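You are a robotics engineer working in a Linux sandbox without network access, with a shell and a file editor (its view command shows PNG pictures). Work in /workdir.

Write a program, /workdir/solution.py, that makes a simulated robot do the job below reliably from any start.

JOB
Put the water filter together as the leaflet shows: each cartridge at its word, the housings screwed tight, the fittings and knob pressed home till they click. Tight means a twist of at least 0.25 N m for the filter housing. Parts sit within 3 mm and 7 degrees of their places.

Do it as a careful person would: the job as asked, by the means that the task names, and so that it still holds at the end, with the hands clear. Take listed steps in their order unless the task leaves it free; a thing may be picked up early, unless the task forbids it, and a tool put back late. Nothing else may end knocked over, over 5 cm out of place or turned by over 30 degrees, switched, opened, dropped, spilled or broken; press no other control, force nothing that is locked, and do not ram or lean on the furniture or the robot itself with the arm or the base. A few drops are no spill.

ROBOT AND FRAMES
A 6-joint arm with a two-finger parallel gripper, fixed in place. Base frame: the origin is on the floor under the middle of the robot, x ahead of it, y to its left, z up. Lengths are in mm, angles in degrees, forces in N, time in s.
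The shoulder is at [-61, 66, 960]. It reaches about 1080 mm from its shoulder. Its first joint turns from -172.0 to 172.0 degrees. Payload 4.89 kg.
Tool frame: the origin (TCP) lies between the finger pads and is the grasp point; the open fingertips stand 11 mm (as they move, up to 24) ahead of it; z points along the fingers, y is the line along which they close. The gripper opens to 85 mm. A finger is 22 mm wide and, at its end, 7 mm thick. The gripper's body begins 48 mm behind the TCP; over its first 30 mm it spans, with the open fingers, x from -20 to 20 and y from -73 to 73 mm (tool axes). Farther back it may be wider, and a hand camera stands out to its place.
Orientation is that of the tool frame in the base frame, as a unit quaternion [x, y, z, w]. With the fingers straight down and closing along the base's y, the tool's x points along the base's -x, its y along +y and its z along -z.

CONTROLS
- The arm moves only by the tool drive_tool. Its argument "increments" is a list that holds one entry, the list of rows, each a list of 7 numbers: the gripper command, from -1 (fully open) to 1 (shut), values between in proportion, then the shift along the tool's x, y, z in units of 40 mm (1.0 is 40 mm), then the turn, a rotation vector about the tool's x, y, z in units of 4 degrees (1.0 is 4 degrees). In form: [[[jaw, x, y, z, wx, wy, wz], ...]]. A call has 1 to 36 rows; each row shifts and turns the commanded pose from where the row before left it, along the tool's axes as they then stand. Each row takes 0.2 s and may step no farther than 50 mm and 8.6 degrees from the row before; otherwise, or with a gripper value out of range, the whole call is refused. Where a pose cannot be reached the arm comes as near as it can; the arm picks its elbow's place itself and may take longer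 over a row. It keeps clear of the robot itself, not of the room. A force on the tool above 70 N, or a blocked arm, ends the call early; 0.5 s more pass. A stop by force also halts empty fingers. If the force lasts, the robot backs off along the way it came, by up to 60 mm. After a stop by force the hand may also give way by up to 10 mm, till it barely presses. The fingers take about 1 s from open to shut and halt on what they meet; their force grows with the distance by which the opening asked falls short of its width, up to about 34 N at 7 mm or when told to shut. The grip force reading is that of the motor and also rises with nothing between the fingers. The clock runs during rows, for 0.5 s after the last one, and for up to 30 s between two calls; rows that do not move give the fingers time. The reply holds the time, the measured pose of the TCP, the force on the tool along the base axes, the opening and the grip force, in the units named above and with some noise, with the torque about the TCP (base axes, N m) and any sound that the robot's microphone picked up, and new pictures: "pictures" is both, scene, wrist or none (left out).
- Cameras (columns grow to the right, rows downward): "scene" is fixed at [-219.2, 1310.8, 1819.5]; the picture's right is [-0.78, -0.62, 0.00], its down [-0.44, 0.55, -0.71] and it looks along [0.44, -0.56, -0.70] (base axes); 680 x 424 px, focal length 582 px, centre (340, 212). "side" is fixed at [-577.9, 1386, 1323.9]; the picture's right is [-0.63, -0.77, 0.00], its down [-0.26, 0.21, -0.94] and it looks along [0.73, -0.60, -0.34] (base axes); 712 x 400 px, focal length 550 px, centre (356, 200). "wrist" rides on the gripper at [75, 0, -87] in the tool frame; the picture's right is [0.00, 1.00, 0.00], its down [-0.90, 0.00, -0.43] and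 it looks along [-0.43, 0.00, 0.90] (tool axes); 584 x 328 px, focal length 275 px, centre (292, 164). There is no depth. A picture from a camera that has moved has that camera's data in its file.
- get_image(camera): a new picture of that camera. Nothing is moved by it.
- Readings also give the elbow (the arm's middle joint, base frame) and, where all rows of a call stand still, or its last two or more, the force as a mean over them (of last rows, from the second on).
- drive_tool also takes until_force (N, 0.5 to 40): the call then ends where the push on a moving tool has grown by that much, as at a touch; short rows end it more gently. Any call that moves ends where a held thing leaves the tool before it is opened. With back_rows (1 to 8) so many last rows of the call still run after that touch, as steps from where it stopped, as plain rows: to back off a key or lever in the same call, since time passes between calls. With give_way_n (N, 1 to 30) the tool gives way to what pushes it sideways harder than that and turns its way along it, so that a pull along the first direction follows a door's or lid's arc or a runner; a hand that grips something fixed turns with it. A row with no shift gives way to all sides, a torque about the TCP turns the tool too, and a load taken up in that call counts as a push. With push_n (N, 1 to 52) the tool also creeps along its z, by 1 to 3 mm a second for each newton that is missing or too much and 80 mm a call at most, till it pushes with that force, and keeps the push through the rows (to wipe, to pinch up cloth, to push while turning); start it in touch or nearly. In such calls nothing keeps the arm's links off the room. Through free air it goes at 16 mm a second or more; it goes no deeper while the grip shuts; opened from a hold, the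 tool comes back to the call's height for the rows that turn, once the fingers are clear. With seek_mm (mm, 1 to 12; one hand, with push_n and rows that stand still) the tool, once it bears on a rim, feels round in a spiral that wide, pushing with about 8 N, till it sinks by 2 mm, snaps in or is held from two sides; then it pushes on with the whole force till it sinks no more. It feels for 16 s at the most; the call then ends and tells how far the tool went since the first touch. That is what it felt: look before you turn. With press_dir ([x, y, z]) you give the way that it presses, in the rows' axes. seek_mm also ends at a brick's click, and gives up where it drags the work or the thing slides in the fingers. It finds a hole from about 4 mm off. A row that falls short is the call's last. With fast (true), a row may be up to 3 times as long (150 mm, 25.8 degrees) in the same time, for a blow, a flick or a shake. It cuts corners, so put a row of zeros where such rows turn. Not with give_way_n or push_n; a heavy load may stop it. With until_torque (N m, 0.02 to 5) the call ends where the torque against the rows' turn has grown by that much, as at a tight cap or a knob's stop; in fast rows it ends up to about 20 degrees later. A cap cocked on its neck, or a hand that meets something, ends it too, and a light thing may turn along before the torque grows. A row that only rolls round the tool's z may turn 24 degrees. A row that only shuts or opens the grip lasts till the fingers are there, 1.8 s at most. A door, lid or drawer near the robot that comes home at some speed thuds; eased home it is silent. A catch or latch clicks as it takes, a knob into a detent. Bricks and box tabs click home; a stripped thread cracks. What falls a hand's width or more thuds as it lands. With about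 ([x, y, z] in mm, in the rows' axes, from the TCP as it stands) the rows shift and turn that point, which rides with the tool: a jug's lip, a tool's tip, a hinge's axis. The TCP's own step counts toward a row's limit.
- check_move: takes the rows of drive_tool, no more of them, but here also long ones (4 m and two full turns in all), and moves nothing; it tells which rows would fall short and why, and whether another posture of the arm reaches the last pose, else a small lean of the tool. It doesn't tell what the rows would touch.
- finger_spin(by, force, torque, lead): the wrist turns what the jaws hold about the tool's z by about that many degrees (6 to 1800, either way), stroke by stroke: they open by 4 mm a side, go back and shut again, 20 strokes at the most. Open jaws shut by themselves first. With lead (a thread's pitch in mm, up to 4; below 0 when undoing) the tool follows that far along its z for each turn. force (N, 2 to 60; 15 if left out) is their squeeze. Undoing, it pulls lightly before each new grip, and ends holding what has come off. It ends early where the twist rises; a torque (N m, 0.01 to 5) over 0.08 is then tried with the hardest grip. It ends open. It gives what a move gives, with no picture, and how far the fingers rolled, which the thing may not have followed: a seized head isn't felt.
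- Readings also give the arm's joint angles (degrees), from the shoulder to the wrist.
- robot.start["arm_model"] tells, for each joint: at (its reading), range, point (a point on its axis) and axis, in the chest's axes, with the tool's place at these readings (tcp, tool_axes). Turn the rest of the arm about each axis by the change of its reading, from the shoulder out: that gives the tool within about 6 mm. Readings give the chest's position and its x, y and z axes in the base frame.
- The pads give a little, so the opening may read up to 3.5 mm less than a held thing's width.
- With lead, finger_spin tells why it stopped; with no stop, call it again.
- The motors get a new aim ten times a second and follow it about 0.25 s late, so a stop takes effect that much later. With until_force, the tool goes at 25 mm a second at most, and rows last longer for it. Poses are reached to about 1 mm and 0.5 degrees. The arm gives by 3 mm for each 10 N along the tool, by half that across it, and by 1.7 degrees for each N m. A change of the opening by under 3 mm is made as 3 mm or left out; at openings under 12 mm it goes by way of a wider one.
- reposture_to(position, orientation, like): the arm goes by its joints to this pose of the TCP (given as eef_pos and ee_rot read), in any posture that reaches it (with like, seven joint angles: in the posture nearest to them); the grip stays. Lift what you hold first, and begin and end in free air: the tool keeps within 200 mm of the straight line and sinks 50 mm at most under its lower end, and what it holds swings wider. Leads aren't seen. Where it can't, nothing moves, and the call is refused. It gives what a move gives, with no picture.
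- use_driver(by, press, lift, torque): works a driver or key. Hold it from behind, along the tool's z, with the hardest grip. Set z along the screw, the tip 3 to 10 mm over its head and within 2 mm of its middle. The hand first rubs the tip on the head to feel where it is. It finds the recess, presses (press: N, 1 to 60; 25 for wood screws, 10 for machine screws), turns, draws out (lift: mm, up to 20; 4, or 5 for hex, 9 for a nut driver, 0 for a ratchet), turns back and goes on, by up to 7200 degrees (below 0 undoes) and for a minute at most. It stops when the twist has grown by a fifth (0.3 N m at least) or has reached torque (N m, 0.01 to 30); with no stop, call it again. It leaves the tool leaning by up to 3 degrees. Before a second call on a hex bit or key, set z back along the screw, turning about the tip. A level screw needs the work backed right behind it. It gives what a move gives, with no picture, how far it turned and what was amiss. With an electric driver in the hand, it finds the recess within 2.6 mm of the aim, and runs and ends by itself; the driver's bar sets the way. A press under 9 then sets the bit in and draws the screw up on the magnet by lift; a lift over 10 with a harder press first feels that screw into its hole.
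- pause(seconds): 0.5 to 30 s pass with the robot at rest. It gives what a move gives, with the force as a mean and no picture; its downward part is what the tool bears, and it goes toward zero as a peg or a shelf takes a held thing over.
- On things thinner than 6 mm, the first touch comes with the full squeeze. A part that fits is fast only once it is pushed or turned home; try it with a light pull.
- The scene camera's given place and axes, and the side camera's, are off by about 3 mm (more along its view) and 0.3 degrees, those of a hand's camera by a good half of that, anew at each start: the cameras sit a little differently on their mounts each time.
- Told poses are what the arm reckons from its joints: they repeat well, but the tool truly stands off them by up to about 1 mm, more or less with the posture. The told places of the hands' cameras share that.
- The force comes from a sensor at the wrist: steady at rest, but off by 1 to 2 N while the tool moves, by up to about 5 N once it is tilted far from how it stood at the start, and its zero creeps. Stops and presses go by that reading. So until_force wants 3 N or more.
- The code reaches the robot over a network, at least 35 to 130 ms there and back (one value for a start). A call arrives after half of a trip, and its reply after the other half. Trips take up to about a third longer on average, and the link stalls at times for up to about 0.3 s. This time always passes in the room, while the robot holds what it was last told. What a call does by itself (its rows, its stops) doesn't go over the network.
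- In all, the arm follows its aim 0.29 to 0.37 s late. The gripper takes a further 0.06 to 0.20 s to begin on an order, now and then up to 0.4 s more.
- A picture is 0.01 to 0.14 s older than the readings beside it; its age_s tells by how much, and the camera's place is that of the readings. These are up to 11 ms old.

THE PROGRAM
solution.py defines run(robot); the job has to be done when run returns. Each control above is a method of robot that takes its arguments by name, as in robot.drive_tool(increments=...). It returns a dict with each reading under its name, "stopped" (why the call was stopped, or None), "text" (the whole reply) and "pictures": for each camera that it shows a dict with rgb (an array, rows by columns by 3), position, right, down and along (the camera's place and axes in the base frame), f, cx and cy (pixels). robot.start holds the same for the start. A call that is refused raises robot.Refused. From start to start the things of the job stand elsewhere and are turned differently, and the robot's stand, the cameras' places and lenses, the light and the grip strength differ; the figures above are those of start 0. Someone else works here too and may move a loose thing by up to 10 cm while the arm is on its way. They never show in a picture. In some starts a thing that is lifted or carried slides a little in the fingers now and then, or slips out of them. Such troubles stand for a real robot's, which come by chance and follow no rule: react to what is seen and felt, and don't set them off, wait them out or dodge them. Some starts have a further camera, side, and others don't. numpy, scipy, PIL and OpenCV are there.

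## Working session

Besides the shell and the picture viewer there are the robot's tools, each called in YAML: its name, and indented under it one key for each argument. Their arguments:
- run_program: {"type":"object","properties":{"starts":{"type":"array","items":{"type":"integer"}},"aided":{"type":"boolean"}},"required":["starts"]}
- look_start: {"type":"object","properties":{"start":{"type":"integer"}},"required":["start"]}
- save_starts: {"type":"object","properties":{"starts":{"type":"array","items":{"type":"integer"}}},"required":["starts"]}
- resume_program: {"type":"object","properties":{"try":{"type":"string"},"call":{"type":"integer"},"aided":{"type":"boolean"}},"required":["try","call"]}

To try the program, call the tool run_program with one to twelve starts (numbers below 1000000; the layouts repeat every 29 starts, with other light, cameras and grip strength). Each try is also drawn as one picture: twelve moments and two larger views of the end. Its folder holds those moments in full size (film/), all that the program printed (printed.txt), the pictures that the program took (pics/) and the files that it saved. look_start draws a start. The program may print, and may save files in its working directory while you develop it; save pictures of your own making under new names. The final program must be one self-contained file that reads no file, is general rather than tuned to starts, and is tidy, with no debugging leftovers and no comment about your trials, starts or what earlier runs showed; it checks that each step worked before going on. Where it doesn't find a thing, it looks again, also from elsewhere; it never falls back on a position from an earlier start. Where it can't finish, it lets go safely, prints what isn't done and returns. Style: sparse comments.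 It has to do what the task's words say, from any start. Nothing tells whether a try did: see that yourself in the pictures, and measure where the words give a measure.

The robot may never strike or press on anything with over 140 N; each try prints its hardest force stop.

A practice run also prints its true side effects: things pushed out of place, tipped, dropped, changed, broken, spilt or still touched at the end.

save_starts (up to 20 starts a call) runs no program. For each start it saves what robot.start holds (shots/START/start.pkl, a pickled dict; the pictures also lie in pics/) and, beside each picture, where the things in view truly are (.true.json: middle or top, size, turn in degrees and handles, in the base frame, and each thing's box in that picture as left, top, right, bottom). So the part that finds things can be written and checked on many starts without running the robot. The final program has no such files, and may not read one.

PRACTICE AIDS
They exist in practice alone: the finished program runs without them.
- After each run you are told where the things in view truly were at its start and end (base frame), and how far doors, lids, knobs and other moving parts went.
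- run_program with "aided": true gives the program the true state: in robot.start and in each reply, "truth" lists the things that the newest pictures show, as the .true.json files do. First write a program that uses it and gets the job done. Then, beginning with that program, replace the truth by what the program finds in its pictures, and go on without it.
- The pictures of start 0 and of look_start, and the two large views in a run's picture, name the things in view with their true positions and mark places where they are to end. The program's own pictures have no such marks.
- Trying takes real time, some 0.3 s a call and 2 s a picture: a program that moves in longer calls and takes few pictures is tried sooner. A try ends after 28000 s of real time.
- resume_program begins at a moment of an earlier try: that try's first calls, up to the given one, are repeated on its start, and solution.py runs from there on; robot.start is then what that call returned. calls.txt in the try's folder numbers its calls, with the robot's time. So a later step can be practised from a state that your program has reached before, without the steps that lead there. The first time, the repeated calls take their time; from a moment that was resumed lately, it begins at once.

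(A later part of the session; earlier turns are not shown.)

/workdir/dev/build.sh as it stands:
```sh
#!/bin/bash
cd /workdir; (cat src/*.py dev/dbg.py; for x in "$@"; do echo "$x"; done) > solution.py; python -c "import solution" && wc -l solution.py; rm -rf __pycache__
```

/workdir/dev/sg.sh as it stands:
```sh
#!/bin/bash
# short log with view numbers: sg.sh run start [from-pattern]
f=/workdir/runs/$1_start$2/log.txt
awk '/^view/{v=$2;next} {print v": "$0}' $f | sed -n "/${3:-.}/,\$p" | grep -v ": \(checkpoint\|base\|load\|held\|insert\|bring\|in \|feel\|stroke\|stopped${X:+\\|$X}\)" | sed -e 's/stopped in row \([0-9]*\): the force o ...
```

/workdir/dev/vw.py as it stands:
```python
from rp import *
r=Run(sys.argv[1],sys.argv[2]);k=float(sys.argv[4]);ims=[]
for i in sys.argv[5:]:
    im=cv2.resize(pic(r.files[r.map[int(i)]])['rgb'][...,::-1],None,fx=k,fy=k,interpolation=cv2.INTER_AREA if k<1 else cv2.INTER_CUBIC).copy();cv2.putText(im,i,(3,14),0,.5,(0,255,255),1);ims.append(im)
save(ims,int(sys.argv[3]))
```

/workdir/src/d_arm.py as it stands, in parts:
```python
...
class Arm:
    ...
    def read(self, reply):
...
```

resume_program:
  try: "035_start303"
  call: 368

```text
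start 303: the program ran to its end; ended at 1030 s after 25 calls; force stops 0; side effects: none; picture: runs/037_start303/film.png
truly, at the start (base frame, mm): filter base middle [554.0, -552.0, 767.0], turned -178.0 degrees; housing seal middle [643.0, -429.0, 755.0], turned -180.0 degrees; silt cartridge middle [579.0, -692.0, 783.0], turned -83.0 degrees; housing seal middle [555.0, -430.0, 755.0], turned -180.0 degrees; carbon cartridge middle [748.0, -429.0, 783.0], turned 2.0 degrees; housing seal middle [467.0, -430.0, 755.0], turned -180.0 degrees; mineral cartridge middle [752.0, -539.0, 783.0], turned 100.0 degrees; link tube middle [339.0, -739.0, 763.0], turned -30.0 degrees; link tube middle [311.0, -399.0, 763.0], turned -49.0 degrees; filter housing middle [855.0, -479.0, 768.0], turned -164.0 degrees; filter housing middle [855.0, -576.0, 789.0], turned 157.0 degrees; filter housing middle [793.0, -692.0, 768.0], turned -138.0 degrees; inlet elbow middle [193.0, -596.0, 748.0], turned 132.0 degrees; drain stopper middle [250.0, -781.0, 748.0], turned 63.0 degrees; pressure gauge middle [412.0, -739.0, 758.0], turned 157.0 degrees; filter spout middle [192.0, -484.0, 749.0], turned 13.0 degrees
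truly, at the end (base frame, mm): filter base middle [554.0, -551.0, 767.0], turned -179.0 degrees; housing seal middle [641.0, -580.0, 771.0], turned 148.0 degrees; silt cartridge middle [641.0, -580.0, 811.0], turned -53.0 degrees; housing seal middle [555.0, -582.0, 771.0], turned -165.0 degrees; carbon cartridge middle [556.0, -582.0, 811.0], turned -28.0 degrees; housing seal middle [470.0, -585.0, 771.0], turned -151.0 degrees; mineral cartridge middle [469.0, -585.0, 811.0], turned 130.0 degrees; link tube middle [499.0, -510.0, 791.0], turned 2.0 degrees; link tube middle [606.0, -507.0, 791.0], turned -178.0 degrees; filter housing middle [469.0, -585.0, 823.0], turned -123.0 degrees; filter housing middle [641.0, -580.0, 823.0], turned 151.0 degrees; filter housing middle [555.0, -583.0, 823.0], turned 160.0 degrees; inlet elbow middle [692.0, -505.0, 787.0], turned -177.0 degrees; drain stopper middle [653.0, -506.0, 782.0], turned 22.0 degrees; pressure gauge middle [553.0, -509.0, 786.0], turned -178.0 degrees; filter spout middle [421.0, -493.0, 832.0], turned -177.0 degrees
16
```

```bash
cd /workdir; cut -c1-200 runs/037_start303/log.txt
```

```text
view 0 [ 343. -592.  849.] 957.3
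view 1 [ 371. -563.  948.] 960.4
view 2 [ 456. -574.  962.] 961.7
base 0.69 100 [-0.6 -0.1  0.1] 0.09
seated spout 0.52 3 [ 0.9  1.   5.6 56. ]
CARRY spout (array([129.7, -41.1,  29. ]), 'tilt', 5.6, 'yaw', 56.0) to (array([130., -42.,  28.]), 'tilt', 0.0, 'yaw', 0.0) seated cost 3.2 gape 26.8 tilts [6. 0.]
view 3 [ 401. -477.  994.] 974.1
base 0.77 95 [ 0.1 -0.1 -0. ] 0.0
view 4 [ 402. -484.  934.] 976.2
base 0.85 67 [ 0.   0.2 -0. ] -0.05
pick spout short 1.3 None opening 8.7 8.8 F [-0.32 -0.01 -0.12]
view 5 [ 403. -486.  905.] 980.2
held 0.56 [-0.   0.1 -0.1][ 0.5 -0.3  0.2]
bring True 13 None 8.7
view 6 [ 422. -489.  933.] 984.1
load spout 0.55 [0. 0. 0.][-0.1  0.1  0.3] slid 0.57 [ 1.3 -0.1 -4.5][-0.1  0.7  0.1] 
base 0.7 162 [0.2 0.2 0. ] 0.01
insert spout 0 0
in 0.5 None [ 0.5 -1.   0.7] []
view 7 [ 421. -490.  986.] 992.3
view 8 [ 422. -499.  969.] 994.3
view 9 [ 501. -534.  963.] 995.5
base 0.64 113 [-0.7 -0.4  0.2] 0.11
seated spout 0.63 3 [0.2 1.  1.7 0.5]
view 10 [ 377. -538.  871.] 1004.8
base 0.57 98 [ 0.2  1.  -0.2] -0.19
press 26 [-0.5 -0.6  4. ] stopped in row 10: the force on the tool changed by as much as was asked; the commanded pose now lies on the row's line, as far along as the tool got [ 0.5 -1.2  0. ] ['heard
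view 11 [ 381. -535.  874.] 1016.1
view 12 [ 358. -528.  948.] 1018.6
view 13 [ 425. -581.  962.] 1020.7
base 0.76 60 [ 0.2 -0.   0.2] 0.0
seated spout 0.54 3 [0.2 0.9 0.9 1.3]
DONE spout 1020.7
checkpoint 16 1020.7
```

```bash
cd /workdir; python3 - <<'E'
import glob,re
n=0
for f in sorted(glob.glob('runs/0[0-9][0-9]_start*/log.txt')):
    if int(f[5:8])<18: continue
    L=open(f).read().split('\n')
    if any('LET FALL' in l for l in L): continue
    n+=1
    kind=None
    for i,l in enumerate(L):
        if l.startswith('CARRY'): kind=l.split()[1]; carry=l; 
        if l.startswith('view') : lastview=l
        if l.startswith('dropped') and kind in('housing','silt','carbon','mineral'):
            row=re.findall(r'row (\d+)',l)
            ad=next((m for m in L[i:] if m.startswith('admit '+kind) and float(m.split()[2 if kind=='housing' else 3])>.37),'')
            num=lambda s:' '.join(str(round(float(x))) for x in re.findall(r'-?\d+\.\d*',s))
            print(f[5:-8],kind,'row',row,'thud' in l,'| from',num(carry)[:32],'| tcp',num(lastview),'->',num(L[i+1]),'| found',num(ad))
print(n)
E
```

```text
027_start133 mineral row ['5'] False | from -217 -47 0 0 0 86 32 28 0 -30 1  | tcp 388 719 821 270 -> 346 691 900 | found 0 -209 -61 0 0 0
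027_start134 mineral row ['7'] False | from -222 46 0 0 0 86 32 28 0 0 1 55  | tcp 712 -527 820 207 -> 712 -526 974 | found 1 -197 62 18 90 31
027_start137 housing row ['6'] False | from -268 -176 28 90 46 -86 32 40 0 9 | tcp 767 -412 774 392 -> 766 -412 918 | found 1 -276 -185 28 90 47
031_start307 housing row ['9'] True | from -299 -116 0 0 0 -86 32 40 0 15 2 | tcp 312 798 820 450 -> 348 750 974 | found 1 -286 -84 25 90 53
031_start311 housing row [] False | from -216 -16 28 90 135 -282 -13 28 9 | tcp 815 -553 773 436 -> 800 -554 800 | found 1 -292 -14 28 90 48
032_start297 housing row ['9'] True | from -291 -36 28 90 -112 86 32 40 0 1 | tcp 281 812 774 384 -> 282 813 1027 | found 
035_start297 mineral row ['15'] False | from -221 28 0 0 0 86 32 28 0 -15 1 5 | tcp 431 714 821 187 -> 448 406 946 | found 1 66 -16 50 94 0
035_start318 mineral row ['6'] False | from -202 -7 0 0 0 86 32 28 0 -15 1 5 | tcp 703 -499 822 208 -> 679 -455 901 | found 0 -194 -25 0 0 0
035_start318 housing row ['10'] False | from -256 10 28 90 -158 -272 -40 28 9 | tcp 810 -491 775 319 -> 794 -495 809 | found 1 -287 54 28 90 -115
035_start318 housing row ['7'] True | from -322 -102 0 0 0 86 32 40 0 -15 2 | tcp 818 -396 831 592 -> 818 -396 986 | found 
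96
```

```bash
cd /workdir; dev/final.sh; dev/build.sh
```

```text
unused def __len__
undefined set()
2505 solution.py
2579 solution.py
```

run_program:
  starts: [1000,1001,1002,1003,1004,1005,1006,1007]

```text
start 1000: the program ran to its end; ended at 949 s after 325 calls; force stops 0; side effects: none; picture: runs/038_start1000/film.png
truly, at the start (base frame, mm): filter base middle [528.0, -552.0, 767.0], turned -180.0 degrees; housing seal middle [614.0, -411.0, 755.0], turned -176.0 degrees; silt cartridge middle [732.0, -697.0, 783.0], turned -94.0 degrees; housing seal middle [526.0, -417.0, 755.0], turned -176.0 degrees; carbon cartridge middle [707.0, -429.0, 783.0], turned 167.0 degrees; housing seal middle [439.0, -424.0, 755.0], turned -176.0 degrees; mineral cartridge middle [747.0, -586.0, 783.0], turned -8.0 degrees; link tube middle [321.0, -703.0, 763.0], turned 45.0 degrees; link tube middle [268.0, -870.0, 763.0], turned -90.0 degrees; filter housing middle [802.0, -441.0, 768.0], turned -35.0 degrees; filter housing middle [858.0, -593.0, 768.0], turned -34.0 degrees; filter housing middle [836.0, -696.0, 768.0], turned -159.0 degrees; inlet elbow middle [121.0, -638.0, 748.0], turned 80.0 degrees; drain stopper middle [206.0, -725.0, 748.0], turned 142.0 degrees; pressure gauge middle [410.0, -664.0, 758.0], turned -14.0 degrees; filter spout middle [245.0, -432.0, 749.0], turned 4.0 degrees
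truly, at the end (base frame, mm): filter base middle [527.0, -552.0, 767.0], turned 180.0 degrees; housing seal middle [613.0, -584.0, 771.0], turned 150.0 degrees; silt cartridge middle [613.0, -583.0, 811.0], turned -79.0 degrees; housing seal middle [527.0, -584.0, 771.0], turned -143.0 degrees; carbon cartridge middle [527.0, -584.0, 811.0], turned -178.0 degrees; housing seal middle [440.0, -584.0, 771.0], turned -158.0 degrees; mineral cartridge middle [441.0, -584.0, 811.0], turned -9.0 degrees; link tube middle [581.0, -509.0, 791.0], turned 0.0 degrees; link tube middle [472.0, -509.0, 791.0], turned 180.0 degrees; filter housing middle [527.0, -584.0, 823.0], turned -128.0 degrees; filter housing middle [613.0, -584.0, 823.0], turned 82.0 degrees; filter housing middle [441.0, -584.0, 823.0], turned 137.0 degrees; inlet elbow middle [665.0, -510.0, 787.0], turned 179.0 degrees; drain stopper middle [627.0, -510.0, 782.0], turned 76.0 degrees; pressure gauge middle [527.0, -510.0, 786.0], turned -179.0 degrees; filter spout middle [396.0, -491.0, 832.0], turned 179.0 degrees
The water filter is assembled.

start 1001: the program ran to its end; ended at 971 s after 348 calls; force stops 0; side effects: none; picture: runs/038_start1001/film.png
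truly, at the start (base frame, mm): filter base middle [478.0, 453.0, 767.0], turned -93.0 degrees; housing seal middle [328.0, 559.0, 755.0], turned -97.0 degrees; silt cartridge middle [622.0, 589.0, 783.0], turned -149.0 degrees; housing seal middle [318.0, 472.0, 755.0], turned -97.0 degrees; carbon cartridge middle [399.0, 698.0, 783.0], turned 167.0 degrees; housing seal middle [307.0, 385.0, 755.0], turned -97.0 degrees; mineral cartridge middle [562.0, 676.0, 783.0], turned -127.0 degrees; link tube middle [605.0, 433.0, 763.0], turned 52.0 degrees; link tube middle [714.0, 107.0, 763.0], turned -73.0 degrees; filter housing middle [391.0, 775.0, 768.0], turned -10.0 degrees; filter housing middle [475.0, 747.0, 789.0], turned -90.0 degrees; filter housing middle [680.0, 755.0, 768.0], turned -29.0 degrees; inlet elbow middle [415.0, 45.0, 748.0], turned 147.0 degrees; drain stopper middle [472.0, 108.0, 748.0], turned 169.0 degrees; pressure gauge middle [299.0, 295.0, 758.0], turned 83.0 degrees; filter spout middle [645.0, 242.0, 749.0], turned -141.0 degrees
truly, at the end (base frame, mm): filter base middle [477.0, 452.0, 767.0], turned -92.0 degrees; housing seal middle [513.0, 536.0, 771.0], turned -96.0 degrees; silt cartridge middle [513.0, 536.0, 811.0], turned -164.0 degrees; housing seal middle [509.0, 450.0, 771.0], turned -127.0 degrees; carbon cartridge middle [509.0, 450.0, 811.0], turned 122.0 degrees; housing seal middle [506.0, 364.0, 771.0], turned -140.0 degrees; mineral cartridge middle [506.0, 365.0, 811.0], turned -172.0 degrees; link tube middle [437.0, 506.0, 791.0], turned -92.0 degrees; link tube middle [433.0, 399.0, 791.0], turned -93.0 degrees; filter housing middle [513.0, 536.0, 823.0], turned 171.0 degrees; filter housing middle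 [509.0, 450.0, 823.0], turned -141.0 degrees; filter housing middle [505.0, 364.0, 823.0], turned -143.0 degrees; inlet elbow middle [442.0, 592.0, 787.0], turned -94.0 degrees; drain stopper middle [440.0, 553.0, 782.0], turned 178.0 degrees; pressure gauge middle [435.0, 453.0, 786.0], turned -91.0 degrees; filter spout middle [411.0, 323.0, 832.0], turned -93.0 degrees
The water filter is assembled.

start 1002: the program ran to its end; ended at 692 s after 233 calls; force stops 0; side effects: none; picture: runs/038_start1002/film.png
truly, at the start (base frame, mm): filter base middle [547.0, -457.0, 767.0], turned 180.0 degrees; housing seal middle [625.0, -329.0, 755.0], turned -177.0 degrees; silt cartridge middle [612.0, -595.0, 783.0], turned 106.0 degrees; housing seal middle [537.0, -334.0, 755.0], turned -177.0 degrees; carbon cartridge middle [765.0, -355.0, 783.0], turned 104.0 degrees; housing seal middle [449.0, -338.0, 755.0], turned -177.0 degrees; mineral cartridge middle [751.0, -483.0, 783.0], turned -70.0 degrees; link tube middle [263.0, -307.0, 763.0], turned 26.0 degrees; link tube middle [205.0, -383.0, 763.0], turned 38.0 degrees; filter housing middle [852.0, -325.0, 789.0], turned -165.0 degrees; filter housing middle [856.0, -500.0, 768.0], turned 116.0 degrees; filter housing middle [851.0, -659.0, 768.0], turned -147.0 degrees; inlet elbow middle [260.0, -649.0, 748.0], turned -23.0 degrees; drain stopper middle [515.0, -636.0, 748.0], turned -146.0 degrees; pressure gauge middle [442.0, -574.0, 758.0], turned -143.0 degrees; filter spout middle [186.0, -521.0, 749.0], turned 62.0 degrees
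truly, at the end (base frame, mm): filter base middle [547.0, -463.0, 767.0], turned 179.0 degrees; housing seal middle [633.0, -496.0, 771.0], turned 169.0 degrees; silt cartridge middle [632.0, -496.0, 811.0], turned 150.0 degrees; housing seal middle [547.0, -494.0, 771.0], turned -63.0 degrees; carbon cartridge middle [547.0, -495.0, 811.0], turned 73.0 degrees; housing seal middle [460.0, -493.0, 771.0], turned -142.0 degrees; mineral cartridge middle [461.0, -494.0, 811.0], turned -57.0 degrees; link tube middle [263.0, -307.0, 763.0], turned 26.0 degrees; link tube middle [205.0, -383.0, 763.0], turned 38.0 degrees; filter housing middle [633.0, -496.0, 823.0], turned -156.0 degrees; filter housing middle [547.0, -495.0, 823.0], turned 124.0 degrees; filter housing middle [867.0, -710.0, 769.0], turned 118.0 degrees; inlet elbow middle [260.0, -649.0, 748.0], turned -23.0 degrees; drain stopper middle [515.0, -636.0, 748.0], turned -146.0 degrees; pressure gauge middle [442.0, -574.0, 758.0], turned -143.0 degrees; filter spout middle [186.0, -521.0, 749.0], turned 62.0 degrees
Stopped: the housing lies where it cannot be gripped
Not done: housing, link, link, stopper, elbow, gauge, knob, spout

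start 1003: the program ran to its end; ended at 1104 s after 340 calls; force stops 0; side effects: none; picture: runs/038_start1003/film.png
truly, at the start (base frame, mm): filter base middle [441.0, 504.0, 767.0], turned -88.0 degrees; housing seal middle [300.0, 634.0, 755.0], turned -100.0 degrees; silt cartridge middle [519.0, 704.0, 783.0], turned 2.0 degrees; housing seal middle [284.0, 547.0, 755.0], turned -100.0 degrees; carbon cartridge middle [325.0, 716.0, 783.0], turned -7.0 degrees; housing seal middle [268.0, 461.0, 755.0], turned -100.0 degrees; mineral cartridge middle [387.0, 719.0, 783.0], turned 16.0 degrees; link tube middle [527.0, 126.0, 763.0], turned -76.0 degrees; link tube middle [559.0, 336.0, 763.0], turned -178.0 degrees; filter housing middle [314.0, 798.0, 789.0], turned -79.0 degrees; filter housing middle [412.0, 810.0, 789.0], turned -89.0 degrees; filter housing middle [580.0, 871.0, 768.0], turned -27.0 degrees; inlet elbow middle [305.0, 161.0, 748.0], turned -62.0 degrees; drain stopper middle [550.0, 429.0, 748.0], turned 59.0 degrees; pressure gauge middle [567.0, 486.0, 758.0], turned -91.0 degrees; filter spout middle [269.0, 316.0, 756.0], turned -108.0 degrees
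truly, at the end (base frame, mm): filter base middle [442.0, 504.0, 767.0], turned -89.0 degrees; housing seal middle [472.0, 591.0, 771.0], turned 108.0 degrees; silt cartridge middle [472.0, 591.0, 811.0], turned 1.0 degrees; housing seal middle [475.0, 504.0, 771.0], turned -112.0 degrees; carbon cartridge middle [474.0, 504.0, 811.0], turned -23.0 degrees; housing seal middle [477.0, 418.0, 771.0], turned -114.0 degrees; mineral cartridge middle [476.0, 418.0, 811.0], turned 0.0 degrees; link tube middle [401.0, 448.0, 791.0], turned -89.0 degrees; link tube middle [398.0, 556.0, 791.0], turned -89.0 degrees; filter housing middle [472.0, 591.0, 823.0], turned -115.0 degrees; filter housing middle [474.0, 505.0, 823.0], turned -175.0 degrees; filter housing middle [476.0, 419.0, 823.0], turned -18.0 degrees; inlet elbow middle [396.0, 641.0, 787.0], turned -88.0 degrees; drain stopper middle [397.0, 603.0, 782.0], turned 142.0 degrees; pressure gauge middle [400.0, 503.0, 786.0], turned -89.0 degrees; filter spout middle [269.0, 316.0, 756.0], turned -107.0 degrees
Stopped: the knob lies where it cannot be gripped
Not done: knob, spout

start 1004: the program ran to its end; ended at 844 s after 296 calls; force stops 0; side effects: none; picture: runs/038_start1004/film.png
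truly, at the start (base frame, mm): filter base middle [493.0, -471.0, 767.0], turned 178.0 degrees; housing seal middle [627.0, -303.0, 755.0], turned -174.0 degrees; silt cartridge middle [676.0, -607.0, 783.0], turned -27.0 degrees; housing seal middle [539.0, -312.0, 755.0], turned -174.0 degrees; carbon cartridge middle [691.0, -423.0, 783.0], turned -129.0 degrees; housing seal middle [452.0, -321.0, 755.0], turned -174.0 degrees; mineral cartridge middle [713.0, -526.0, 783.0], turned 43.0 degrees; link tube middle [291.0, -289.0, 763.0], turned -108.0 degrees; link tube middle [229.0, -679.0, 763.0], turned 46.0 degrees; filter housing middle [774.0, -372.0, 789.0], turned -151.0 degrees; filter housing middle [818.0, -478.0, 789.0], turned -170.0 degrees; filter housing middle [779.0, -681.0, 789.0], turned -152.0 degrees; inlet elbow middle [603.0, -587.0, 748.0], turned -62.0 degrees; drain stopper middle [519.0, -616.0, 748.0], turned 110.0 degrees; pressure gauge middle [181.0, -379.0, 758.0], turned 16.0 degrees; filter spout middle [424.0, -606.0, 749.0], turned 122.0 degrees
truly, at the end (base frame, mm): filter base middle [492.0, -471.0, 767.0], turned 178.0 degrees; housing seal middle [405.0, -500.0, 771.0], turned -174.0 degrees; silt cartridge middle [577.0, -506.0, 811.0], turned 3.0 degrees; housing seal middle [577.0, -506.0, 771.0], turned 168.0 degrees; carbon cartridge middle [492.0, -503.0, 811.0], turned -129.0 degrees; housing seal middle [491.0, -503.0, 771.0], turned -144.0 degrees; mineral cartridge middle [405.0, -501.0, 811.0], turned 58.0 degrees; link tube middle [547.0, -431.0, 791.0], turned 178.0 degrees; link tube middle [441.0, -427.0, 791.0], turned -2.0 degrees; filter housing middle [491.0, -503.0, 823.0], turned -143.0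 degrees; filter housing middle [577.0, -506.0, 823.0], turned -174.0 degrees; filter housing middle [405.0, -500.0, 823.0], turned -173.0 degrees; inlet elbow middle [632.0, -434.0, 787.0], turned -178.0 degrees; drain stopper middle [594.0, -433.0, 782.0], turned 6.0 degrees; pressure gauge middle [494.0, -429.0, 786.0], turned 179.0 degrees; filter spout middle [364.0, -406.0, 832.0], turned 178.0 degrees
The water filter is assembled.

start 1005: the program ran to its end; ended at 1775 s after 668 calls; force stops 0; side effects: none; picture: runs/038_start1005/film.png
truly, at the start (base frame, mm): filter base middle [405.0, -555.0, 767.0], turned 179.0 degrees; housing seal middle [521.0, -431.0, 755.0], turned 179.0 degrees; silt cartridge middle [507.0, -706.0, 783.0], turned 153.0 degrees; housing seal middle [433.0, -430.0, 755.0], turned 179.0 degrees; carbon cartridge middle [613.0, -462.0, 783.0], turned 88.0 degrees; housing seal middle [345.0, -428.0, 755.0], turned 179.0 degrees; mineral cartridge middle [609.0, -579.0, 783.0], turned 160.0 degrees; link tube middle [106.0, -740.0, 763.0], turned -44.0 degrees; link tube middle [22.0, -548.0, 763.0], turned -26.0 degrees; filter housing middle [707.0, -433.0, 789.0], turned 164.0 degrees; filter housing middle [717.0, -570.0, 768.0], turned -69.0 degrees; filter housing middle [667.0, -685.0, 768.0], turned 10.0 degrees; inlet elbow middle [50.0, -430.0, 748.0], turned 51.0 degrees; drain stopper middle [145.0, -446.0, 748.0], turned 136.0 degrees; pressure gauge middle [10.0, -703.0, 758.0], turned 43.0 degrees; filter spout middle [292.0, -700.0, 749.0], turned 177.0 degrees
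truly, at the end (base frame, mm): filter base middle [380.0, -528.0, 773.0], turned 174.0 degrees; housing seal middle [462.0, -568.0, 776.0], turned 174.0 degrees; silt cartridge middle [462.0, -571.0, 816.0], turned 172.0 degrees; housing seal middle [292.0, -553.0, 773.0], turned -86.0 degrees; carbon cartridge middle [376.0, -563.0, 815.0], turned 95.0 degrees; housing seal middle [377.0, -560.0, 775.0], turned 138.0 degrees; mineral cartridge middle [609.0, -579.0, 783.0], turned 160.0 degrees; link tube middle [106.0, -740.0, 763.0], turned -44.0 degrees; link tube middle [22.0, -548.0, 763.0], turned -26.0 degrees; filter housing middle [707.0, -433.0, 789.0], turned 164.0 degrees; filter housing middle [717.0, -570.0, 768.0], turned -69.0 degrees; filter housing middle [667.0, -685.0, 768.0], turned 10.0 degrees; inlet elbow middle [50.0, -430.0, 748.0], turned 51.0 degrees; drain stopper middle [145.0, -446.0, 748.0], turned 136.0 degrees; pressure gauge middle [10.0, -703.0, 758.0], turned 43.0 degrees; filter spout middle [292.0, -700.0, 749.0], turned 177.0 degrees
Stopped: the carbon cartridge did not go home
Not done: carbon cartridge, mineral cartridge, housing, housing, housing, link, link, stopper, elbow, gauge, knob, spout

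start 1006: the program ran to its end; ended at 757 s after 262 calls; force stops 0; side effects: none; picture: runs/038_start1006/film.png
truly, at the start (base frame, mm): filter base middle [442.0, -570.0, 767.0], turned 179.0 degrees; housing seal middle [614.0, -412.0, 755.0], turned 179.0 degrees; silt cartridge middle [629.0, -721.0, 783.0], turned 108.0 degrees; housing seal middle [526.0, -410.0, 755.0], turned 179.0 degrees; carbon cartridge middle [638.0, -515.0, 783.0], turned -22.0 degrees; housing seal middle [438.0, -408.0, 755.0], turned 179.0 degrees; mineral cartridge middle [674.0, -603.0, 783.0], turned 162.0 degrees; link tube middle [83.0, -522.0, 763.0], turned -156.0 degrees; link tube middle [238.0, -721.0, 763.0], turned -40.0 degrees; filter housing middle [726.0, -438.0, 789.0], turned -178.0 degrees; filter housing middle [768.0, -535.0, 789.0], turned 178.0 degrees; filter housing middle [734.0, -721.0, 789.0], turned -149.0 degrees; inlet elbow middle [101.0, -587.0, 748.0], turned -167.0 degrees; drain stopper middle [234.0, -395.0, 748.0], turned -39.0 degrees; pressure gauge middle [344.0, -418.0, 758.0], turned -132.0 degrees; filter spout middle [156.0, -785.0, 749.0], turned 67.0 degrees
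truly, at the end (base frame, mm): filter base middle [441.0, -571.0, 767.0], turned 179.0 degrees; housing seal middle [353.0, -602.0, 771.0], turned 178.0 degrees; silt cartridge middle [525.0, -606.0, 811.0], turned 138.0 degrees; housing seal middle [526.0, -605.0, 771.0], turned 179.0 degrees; carbon cartridge middle [440.0, -604.0, 811.0], turned -23.0 degrees; housing seal middle [439.0, -603.0, 771.0], turned -166.0 degrees; mineral cartridge middle [354.0, -602.0, 811.0], turned 161.0 degrees; link tube middle [387.0, -528.0, 791.0], turned 178.0 degrees; link tube middle [496.0, -531.0, 791.0], turned -1.0 degrees; filter housing middle [354.0, -601.0, 823.0], turned 157.0 degrees; filter housing middle [526.0, -605.0, 823.0], turned 171.0 degrees; filter housing middle [440.0, -603.0, 823.0], turned 176.0 degrees; inlet elbow middle [131.0, -512.0, 757.0], turned 60.0 degrees; drain stopper middle [542.0, -532.0, 782.0], turned 126.0 degrees; pressure gauge middle [344.0, -418.0, 758.0], turned -132.0 degrees; filter spout middle [156.0, -785.0, 749.0], turned 67.0 degrees
Stopped: the elbow lies where it cannot be gripped
Not done: elbow, gauge, knob, spout

start 1007: the program ran to its end; ended at 1232 s after 442 calls; force stops 0; side effects: none; picture: runs/038_start1007/film.png
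truly, at the start (base frame, mm): filter base middle [560.0, -527.0, 767.0], turned -180.0 degrees; housing seal middle [648.0, -383.0, 755.0], turned -180.0 degrees; silt cartridge middle [766.0, -656.0, 783.0], turned -87.0 degrees; housing seal middle [560.0, -383.0, 755.0], turned -180.0 degrees; carbon cartridge middle [749.0, -475.0, 783.0], turned 15.0 degrees; housing seal middle [472.0, -383.0, 755.0], turned -180.0 degrees; mineral cartridge middle [757.0, -555.0, 783.0], turned 166.0 degrees; link tube middle [337.0, -651.0, 763.0], turned 32.0 degrees; link tube middle [226.0, -508.0, 763.0], turned 80.0 degrees; filter housing middle [844.0, -409.0, 768.0], turned -165.0 degrees; filter housing middle [840.0, -563.0, 768.0], turned -172.0 degrees; filter housing middle [870.0, -688.0, 768.0], turned 73.0 degrees; inlet elbow middle [302.0, -338.0, 748.0], turned -10.0 degrees; drain stopper middle [233.0, -553.0, 748.0], turned -91.0 degrees; pressure gauge middle [452.0, -651.0, 758.0], turned 137.0 degrees; filter spout middle [383.0, -324.0, 744.0], turned 86.0 degrees
truly, at the end (base frame, mm): filter base middle [559.0, -527.0, 767.0], turned 180.0 degrees; housing seal middle [646.0, -560.0, 771.0], turned -180.0 degrees; silt cartridge middle [645.0, -559.0, 811.0], turned -72.0 degrees; housing seal middle [560.0, -559.0, 771.0], turned -159.0 degrees; carbon cartridge middle [560.0, -559.0, 811.0], turned 30.0 degrees; housing seal middle [473.0, -559.0, 771.0], turned -149.0 degrees; mineral cartridge middle [473.0, -558.0, 811.0], turned -180.0 degrees; link tube middle [613.0, -485.0, 791.0], turned 180.0 degrees; link tube middle [506.0, -484.0, 791.0], turned 0.0 degrees; filter housing middle [473.0, -559.0, 823.0], turned -113.0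 degrees; filter housing middle [645.0, -559.0, 823.0], turned 94.0 degrees; filter housing middle [559.0, -559.0, 823.0], turned 52.0 degrees; inlet elbow middle [698.0, -485.0, 787.0], turned -177.0 degrees; drain stopper middle [660.0, -485.0, 782.0], turned 73.0 degrees; pressure gauge middle [560.0, -485.0, 786.0], turned -179.0 degrees; filter spout middle [427.0, -466.0, 832.0], turned -177.0 degrees
The water filter is assembled.
```

```bash
cd /workdir/dev; X=confirm W=170 ./sg.sh 038 1002 | tail -32; echo; X=confirm W=170 ./sg.sh 038 1003 | tail -32
```

```text
96: CARRY housing ([-266, 219, 28. ]) t 89 y -146.4) to ([-290, -49. , 27]) t 89 y 45.6) aside cost 25.3 gape 74.3 tilts [30. 0]
98: seek housing [851.34 -658.81 768]
102: admit housing 0.64 True ([-280, 266, 28]) t 90 y -151.5)
102: CARRY housing ([-302, -140, -0]) t 0 y 0.6) to ([-86, 32, 40]) t 0 y 15.0) seated cost 1.5 gape 74.3 tilts [0. 0]
104: pick housing short 0.3 None opening 56.2 56.3 F [0.26 0.13 0]
107: seated housing 0.57 1 [0. 0.9 0.5 0. ]
108: seated housing 0.68 1 [0. 1. 0.3 0. ]
109: seated housing 0.59 1 [0. 0.3 0.5 0. ]
109: DONE housing 622.3
109: REVIEW
109: SHORT [-4.8 1.1 -1] t: 628.1 | eef_pos: [127, -655, 1004] | ee_rot: [0, 0, 0, -0] | ft_force: [-0, 0, 0] | moment: [-0, -0, 0] | opening: 67.5 | grasp_force: 0.1 | j
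109: travel cut t: 628.1
109: eef_pos: [127, -655, 1004]
109: ee_rot: [0, 0, 0, -0]
109: ft_force: [-0, 0, 0]
109: moment: [-0, -0, 0]
109: opening: 67.5
109: grasp_force: 0.1
109: joint angles: [-95, 34, 0, 62, 78, 91, -5]
109: elbow: [45, -239, 1310]
109: joints allow a turn about the tools z of: [180, -170]
109: chest position: [-0, 0, 959]
109: chest axes: [[1, -0, 0], [0, 1, 0], [-0, 0, 1]] [[-0. 1. 0. 126]
109: [0.95 0. 0.32 -650]
109: [0.32 0. -0.95 1004]
109: [0. 0. 0. 1. ]] [[-0.01 1. -0. 127.3 ]
109: [0.95 0.01 0.32 -655.7 ]
109: [0.32 0. -0.95 1004.2 ]
109: [0. 0. 0. 1. ]]
119: shares []
119: REVIEW
129: shares []

124: pick elbow short 0.3 None opening 32.7 33 F [1.38 0.86 0]
127: seated elbow 0.6 1 [0.1 0.6 0.8 136]
127: CARRY elbow ([-130, -41, 28]) t 0 y 136.8) to ([-130, -42, 28]) t 0 y -0.0) seated cost 6.6 gape 28.0 tilts [29. 30]
128: seated elbow 0.66 1 [0. 1. 0.3 136]
129: seated elbow 0.5 1 [0. 1. 0.4 137. ]
129: pick elbow short 1.0 None opening 15.8 16 F [0.12 0.47 0]
132: seated elbow 0.59 1 [0.1 -0.4 0.7 0]
133: seated elbow 0.53 1 [0. 1.5 0.2 0]
133: press 26 [0.1 0.6 1] F@14 [-1.5 -1.8 3] [heard: snap]
134: seated elbow 0.57 1 [0.1 -0.8 0.6 0]
134: DONE elbow 899.3
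134: CARRY gauge ([21, 124, -0]) t 0 y 0.3) to ([0, -42, 28]) t 0 y 0.0) seated cost 11.4 gape 45.3 tilts [0. 0]
136: pick gauge short 1.4 None opening 34.0 33.3 F [-0.44 -0.31 0]
139: seated gauge 0.57 1 [0. 1.2 0.3 -0]
140: seated gauge 0.6 1 [0. 1.7 0.4 -0]
140: press 26 [0.3 0.6 0] F@14 [-0.1 -0.6 1] [heard: snap]
141: seated gauge 0.6 1 [0. 0.5 0.2 -0]
141: DONE gauge 940.8
141: CARRY knob ([-115. , -143, 13. ]) t 90 y 165.7) to ([321, 156. , 13]) t 90 y -179.6) aside cost 11.5 gape 29.0 tilts [30. 0]
142: seek knob [297.71 623.04 752]
146: admit knob 0.49 True ([33, -173, 13]) t 90 y -11.8)
146: CARRY knob ([33, -173, 13]) t 90 y -11.8) to ([304, 155, 13]) t 90 y 0.4) aside cost 8.5 gape 35.0 tilts [30. 0]
147: CARRY knob ([39, -174, 13]) t 90 y -10.7) to ([304, 155, 13]) t 90 y 0.4) aside cost 8.5 gape 35.0 tilts [30. 0]
149: pick knob short 0.9 None opening 0.0 17 F [-0.93 -0.89 0]
149: seek knob [266.14 451.42 753]
153: admit knob 0.51 False ([134, -178. , 10]) t 155 y 96.8)
153: REVIEW
163: shares [(rack, 0.46), (knob, 0.26)]
165: admit knob 0.57 False ([132, -180, 14]) t 179 y 95.5)
167: admit spout 0.44 False ([243, -148, 8]) t 82 y -171.1)
167: REVIEW
177: shares [(rack, 0.46)]
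```

```bash
cd /workdir/dev; X=confirm W=170 ./sg.sh 038 1005 | head -50; echo; X=confirm W=170 ./sg.sh 038 1006 | tail -22
```

```text
1: SHORT [6. -0.2 -16] t: 7.4 | eef_pos: [-14, -526, 1021] | ee_rot: [0, 0, 0, -0] | ft_force: [0, -0, -0] | moment: [0, 0, 0] | opening: 85.1 | grasp_force: 0.1 | joint 
1: travel cut t: 7.4
1: eef_pos: [-14, -526, 1021]
1: ee_rot: [0, 0, 0, -0]
1: ft_force: [0, -0, -0]
1: moment: [0, 0, 0]
1: opening: 85.1
1: grasp_force: 0.1
1: joint angles: [-109, 15, 0, 87, 85, 96, -18]
1: elbow: [27, -112, 1368]
1: out of reach, approached as far as the arm can: row 10 (row 10: the arm would meet the robots body; short by 18.0 mm and 0.0 degrees)
1: joints allow a turn about the tools z of: [190, -150]
1: chest position: [-0, -0, 960]
1: chest axes: [[1, 0, 0], [0, 1, 0], [0, 0, 1]] [[-0. 1. 0. -13]
1: [0.95 0. 0.32 -526]
1: [0.32 0. -0.95 1003]
1: [0. 0. 0. 1. ]] [[-0. 1. 0. -14.1 ]
1: [0.95 0. 0.32 -526.2 ]
1: [0.32 0. -0.95 1021.3 ]
1: [0. 0. 0. 1. ]]
12: survey [(leaf, 1.0), (bloc, 0.72), (rack, 0.5), (hous, 0.71), (hous, 0.6), (hous, 0.62), (mine, 0.53), (carb, 0.69), (silt, 0.8), (seal, 0.8), (seal, 0.79), (seal, 0.
12: CARRY seal ([-113, -125, 12. ]) t 0 y -0.0) to ([-86, 32, 28]) t 0 y -0.0) seated cost 11.6 gape 24.5 tilts [0. 0]
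14: pick seal short 0.6 None opening 6.7 6.5 F [0.05 -0.1 0]
17: seated seal 0.72 1 [0.2 9.3 0.3 0. ]
18: seated seal 0.65 1 [0.2 9.2 0.3 0. ]
18: press 7 [-0.1 -0.1 12] F@6 [0.2 -0.7 0] []
19: seated seal 0.66 1 [0.2 9.3 0.3 0. ]
20: seated seal 0.65 1 [0.2 9.3 0.4 0. ]
20: press 7 [-0.5 -0.9 2] F@14 [-2. 0.1 4. ] []
21: seated seal 0.75 1 [0.1 2.5 0.1 0. ]
21: DONE seal 102.1
21: CARRY seal ([-25, -125, 11]) t 0 y 0.1) to ([0, 32, 28]) t 0 y 15.0) seated cost 11.6 gape 24.5 tilts [0. 0]
21: travel cut t: 106.2
21: eef_pos: [416, -444, 863]
21: ee_rot: [0, 0, 0, 0]
21: ft_force: [0, -0, 0]
21: moment: [0, 0, -0]
21: opening: 25.0
21: grasp_force: 0.1
21: joint angles: [-64, 21, 0, 109, 130, 90, 22]
21: elbow: [131, -134, 1357]
21: joints allow a turn about the tools z of: [150, -190]
21: chest position: [-0, 0, 960]
21: chest axes: [[1, 0, 0], [0, 1, -0], [0, 0, 1]]
21: [1. -0.01 -0. -428]
21: [-0. -0. -1. 868]
21: [0. 0. 0. 1. ]] [[-0.05 1. 0. 416.2 ]
21: [1. 0.05 -0. -444.6 ]
21: [-0. 0. -1. 863.3 ]
21: [0. 0. 0. 1. ]]

79: DONE link 560.4
79: CARRY stopper ([200. , -162, 7]) t 90 y -36.9) to ([175, -154, 7]) t 89 y 45.6) aside cost 14.0 gape 33.8 tilts [0. 0]
81: pick stopper short 1.2 None opening 16.1 15.8 F [0.05 0.58 0]
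84: CARRY stopper ([179, -159, 7]) t 89 y 45.1) to ([-100, -42, 28]) t 0 y 90.0) seated cost 7.2 gape 33.8 tilts [45. 45]
86: pick stopper short 0.1 None opening 16.1 15.8 F [-1.1 1.83 0.2 ]
89: seated stopper 0.51 1 [0.1 1.6 0.4 0. ]
90: seated stopper 0.47 1 [0. 2.4 0.1 0. ]
90: press 26 [0.3 0.2 1] F@14 [0.3 1.3 1] [heard: snap]
91: seated stopper 0.48 1 [0. 1. 0.2 0. ]
91: DONE stopper 624.2
91: CARRY elbow ([342, 43, 8]) t 90 y -76.0) to ([-130, -42, 28]) t 0 y 135.0) seated cost 19.8 gape 45.0 tilts [30. 60]
92: pick elbow short 2.4 None opening 33.1 33 F [1.24 0.22 0]
93: dropped stopped in row 7: the held thing left the tool; the commanded pose is now the measured one 0.0 [heard: snap]
93: seek elbow [122.3 -559.7 872]
97: admit elbow 0.46 False ([318, -70, -4]) t 34 y -137.6)
97: REVIEW
107: shares [(elbo, 0.37)]
109: admit elbow 0.6 False ([320, -72. , -16]) t 26 y -118.0)
109: REVIEW
119: shares []
119: REVIEW
129: shares []
```

```bash
cd /workdir/dev; X=confirm W=170 ./sg.sh 038 1005 | sed -n 50,140p | grep -v "^[0-9]*: \(eef\|ee_rot\|ft_\|moment\|opening\|grasp\|joint\|elbow:\|chest\|\[\)"; grep -n -B3 -A16 "travel cut t: 106" ../runs/038_start1005/log.txt | cut -c1-200
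```

```text
21: CARRY seal ([-25, -125, 11]) t 0 y 0.1) to ([0, 32, 28]) t 0 y 15.0) seated cost 11.6 gape 24.5 tilts [0. 0]
22: seek seal [433.64 -429.41 754]
26: admit seal 0.8 True ([70, -191, 11]) t 0 y 0.1)
26: CARRY seal ([62, -126, 11]) t 0 y 0.1) to ([-0, 32, 28]) t 0 y 30.0) seated cost 11.6 gape 24.5 tilts [0. 0]
27: seek seal [345.71 -427.93 754]
31: admit seal 0.53 False ([-46, -57, 31]) t 3 y -0.2)
31: CARRY seal ([-46, -57, 31]) t 3 y -0.2) to ([363, 65, 0]) t 0 y -134.9) aside cost 6.0 gape 24.5 tilts [3. 0]
33: pick seal short 19.3 F@6 opening 25.0 6.5 F [-0.1 -0.1 1. ]
33: seek seal [453.81 -497.52 774]
37: admit seal 0.55 False ([-46, -57. , 31]) t 5 y 0.0)
37: CARRY seal ([-46, -57. , 31]) t 5 y 0.0) to ([363, 65, 0]) t 0 y -59.9) aside cost 6.4 gape 24.5 tilts [6. 0]
39: pick seal short 17.8 F@5 opening 25.0 6.5 F [0.2 1.3 1]
39: seek seal [453.77 -499.5 774]
43: admit seal 0.51 False ([-46. , -56, 32]) t 6 y -95.1)
43: CARRY seal ([-46. , -56, 32]) t 6 y -95.1) to ([363, 65, 0]) t 0 y -179.9) aside cost 6.4 gape 24.5 tilts [6. 0]
45: pick seal short 16.1 F@6 opening 25.0 6.5 F [0.7 1.3 4. ]
45: seek seal [454.19 -498.85 774]
49: admit seal 0.55 False ([-46, -56, 31]) t 6 y -0.7)
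49: CARRY seal ([-46, -56, 31]) t 6 y -0.7) to ([363, 65, 0]) t 0 y -59.9) aside cost 7.1 gape 24.5 tilts [6. 0]
51: pick seal short 14.8 F@5 opening 25.0 6.5 F [-0.3 1.2 1]
51: seek seal [452.56 -499.73 774]
73: CARRY seal ([70, -191, 11]) t 0 y 0.1) to ([0, 32, 28]) t 0 y 30.0) seated cost 11.6 gape 24.5 tilts [0. 0]
75: pick seal short 0.8 None opening 6.7 6.5 F [-0.11 0.03 0]
77: HITCH base moved
79: seek seal [337.81 -364.08 754]
83: admit seal 0.87 True ([74, -195, -0]) t 0 y 0.1)
83: REVIEW
93: shares []
95: admit seal 0.82 False ([-24, -78, 24]) t 62 y -89.5)
95: CARRY seal ([-24, -78, 24]) t 62 y -89.5) to ([331, 121, -0. ]) t 0 y -9.0) aside cost 10.9 gape 24.5 tilts [62. 0]
97: pick seal short 1.0 None opening 6.4 6.5 F [-0.15 1.39 -0]
98: dropped stopped in row 32: the held thing left the tool; the commanded pose is now the measured one 0.0 []
98: seek seal [135.3 -546.6 850]
102: admit seal 0.73 False ([235, 57, 19]) t 3 y 6.0)
102: REVIEW
112: shares []
112: CARRY seal ([235, 58, 19]) t 3 y 6.0) to ([331, 122. , 0. ]) t 0 y -129.0) aside cost 6.4 gape 24.5 tilts [3. 0]
114: pick seal short 1.1 None opening 6.4 6.5 F [-0.31 0.22 0]
115: dropped stopped in row 22: the held thing left the tool; the commanded pose is now the measured one 0.0 []
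115: seek seal [54.4 -593.7 797]
119: admit seal 0.79 True ([316, 99, 0. ]) t 0 y 6.0)
119: REVIEW
129: shares []
129: CARRY seal ([70, -167, -0]) t 0 y 6.0) to ([0, 32, 28]) t 0 y 60.0) seated cost 11.6 gape 24.5 tilts [0. 0]
131: pick seal short 0.4 None opening 6.4 6.5 F [-0.46 -0.15 0]
134: seated seal 0.17 1 [0.1 -1.1 0. 0. ]
136: seated seal 0.07 2 [0. -1.1 0. 0. ]
136: seek seal [381.44 -564.96 770.5 ]
140: admit seal 0.83 False ([6, 23, 43]) t 23 y -42.2)
140: CARRY seal ([6, 23, 43]) t 23 y -42.2) to ([-44, 162, 0]) t 0 y 66.0) aside cost 10.2 gape 24.5 tilts [2. 22]
142: pick seal short 4.1 F@6 opening 25.0 6.5 F [0.1 0.1 1]
142: seek seal [374.42 -555.41 785]
146: admit seal 0.85 False ([7, 23, 42]) t 23 y -42.2)
146: CARRY seal ([7, 23, 42]) t 23 y -42.2) to ([-44, 162, 0]) t 0 y -144.0) aside cost 10.5 gape 24.5 tilts [2. 22]
148: pick seal short 4.5 F@6 opening 25.3 6.5 F [-0.9 0.6 2]
148: seek seal [375.42 -554.25 785]
152: admit seal 0.82 False ([6, 23, 44. ]) t 22 y -42.3)
152: CARRY seal ([6, 23, 44. ]) t 22 y -42.3) to ([-44, 162, 0]) t 0 y 21.0) aside cost 11.3 gape 24.5 tilts [19. 22]
154: pick seal short 2.3 stopped in row 1: the held thing left the tool; the commanded pose is now the measured one opening 0.0 6.5 F [0.38 1.45 2]
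154: seek seal [374.73 -555.68 786]
158: admit seal 0.85 False ([5, 23, 42]) t 23 y -53.8)
158: CARRY seal ([5, 23, 42]) t 23 y -53.8) to ([-44, 162, 0]) t 0 y -129.0) aside cost 13.8 gape 24.5 tilts [5. 22]
160: pick seal short 3.1 None opening 0.0 6.5 F [-0.28 -0.15 0]
160: seek seal [377.55 -554.21 785]
182: CARRY seal ([316, 98, 0]) t 0 y 6.0) to ([0, 32, 28]) t 0 y 90.0) seated cost 11.6 gape 24.5 tilts [0. 0]
184: pick seal short 17.7 F@5 opening 25.0 6.5 F [-0.6 0.6 1]
184: seek seal [58.84 -595.37 742]
188: admit seal 0.81 True ([316, 99. , 0]) t 0 y 6.0)
188: CARRY seal ([316, 99. , 0]) t 0 y 6.0) to ([0, 32, 28]) t 0 y 120.0) seated cost 11.7 gape 24.5 tilts [0. 0]
190: pick seal short 0.5 None opening 6.4 6.5 F [-0.13 0.21 0]
191: dropped stopped in row 14: the held thing left the tool; the commanded pose is now the measured one 0.0 []
191: seek seal [288. -577.7 837. ]
195: admit seal 0.85 False ([6, 22, 43]) t 23 y -65.1)
195: REVIEW
205: shares []
207: admit seal 0.74 False ([142, 50, 26]) t 14 y 63.3)
207: CARRY seal ([6, 22, 43]) t 23 y -65.0) to ([331, 121, 0]) t 0 y -39.0) aside cost 13.7 gape 24.5 tilts [4. 22]
209: pick seal short 2.7 stopped in row 1: the held thing left the tool; the commanded pose is now the measured one opening 0.0 6.5 F [0.77 -0.93 1]
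209: seek seal [375.22 -554.17 785]
213: admit seal 0.85 False ([6, 22, 43]) t 22 y -42.2)
213: CARRY seal ([142, 50, 26]) t 14 y 63.3) to ([331, 121, 0]) t 0 y 6.0) aside cost 6.3 gape 24.5 tilts [15. 0]
215: pick seal short 0.6 None opening 6.7 6.5 F [0.32 -0.42 0.1 ]
218: CARRY seal ([6, 22, 43]) t 22 y -42.2) to ([-44, 162, 0]) t 0 y 171.0) aside cost 12.2 gape 24.5 tilts [20. 22]
220: pick seal short 2.7 None opening 5.8 6.5 F [-0.64 0.82 0]
223: CARRY seal ([-42, 162, 0]) t 0 y 170.8) to ([0, 32, 28]) t 0 y -135.0) seated cost 11.6 gape 24.5 tilts [0. 0]
225: pick seal short 0.3 None opening 6.4 6.5 F [0.02 0.24 0]
228: seated seal 0.7 1 [0.1 -0.5 0.1 0. ]
228: DONE seal 955.5
228: CARRY seal ([331. , 121. , 0]) t 0 y 6.2) to ([86, 32, 28]) t 0 y 45.0) seated cost 11.6 gape 24.5 tilts [0. 0]
230: pick seal short 0.6 None opening 6.7 6.5 F [-0.01 0.38 0]
67-DONE seal 102.1
68-checkpoint 1 102.1
69-CARRY seal (array([ -25.9, -125.6,   11.8]), 'tilt', 0.1, 'yaw', 0.1) to (array([ 0., 32., 28.]), 'tilt', 0.0, 'yaw', 15.0) seated cost 11.6 gape 24.5 tilts [0. 0.]
70:travel cut t: 106.2
71-eef_pos: [416.2, -444.6, 863.3]
72-ee_rot: [0.691, 0.723, 0.0, 0.003]
73-ft_force: [0.2, -0.1, 0.3]
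74-moment: [0.02, 0.01, -0.02]
75-opening: 25.0
76-grasp_force: 0.1
77-joint angles: [-64.9, 21.0, 0.0, 109.1, 130.4, 90.0, 22.5]
78-elbow: [131.1, -134.8, 1357.0]
79-joints allow a turn about the tool's z of: [150.0, -190.0]
80-chest position: [-0.0, 0.0, 960.2]
81-chest axes: [[1.0, 0.0, 0.0], [0.0, 1.0, -0.0001], [0.0, 0.0001, 1.0]]
82-stopped in row 8: the held thing left the tool; the commanded pose is now the measured one [[   0.01    1.     -0.    407.39]
83- [   1.     -0.01   -0.   -428.95]
84- [  -0.     -0.     -1.    868.08]
85- [   0.      0.      0.      1.  ]] [[  -0.05    1.      0.    416.2 ]
86- [   1.      0.05   -0.   -444.6 ]
```

```bash
cd /workdir/dev; python3 vw.py 038 1005 3 .8 15 16 17 18 19 20 21 22 23
```

```text
(no output)
```

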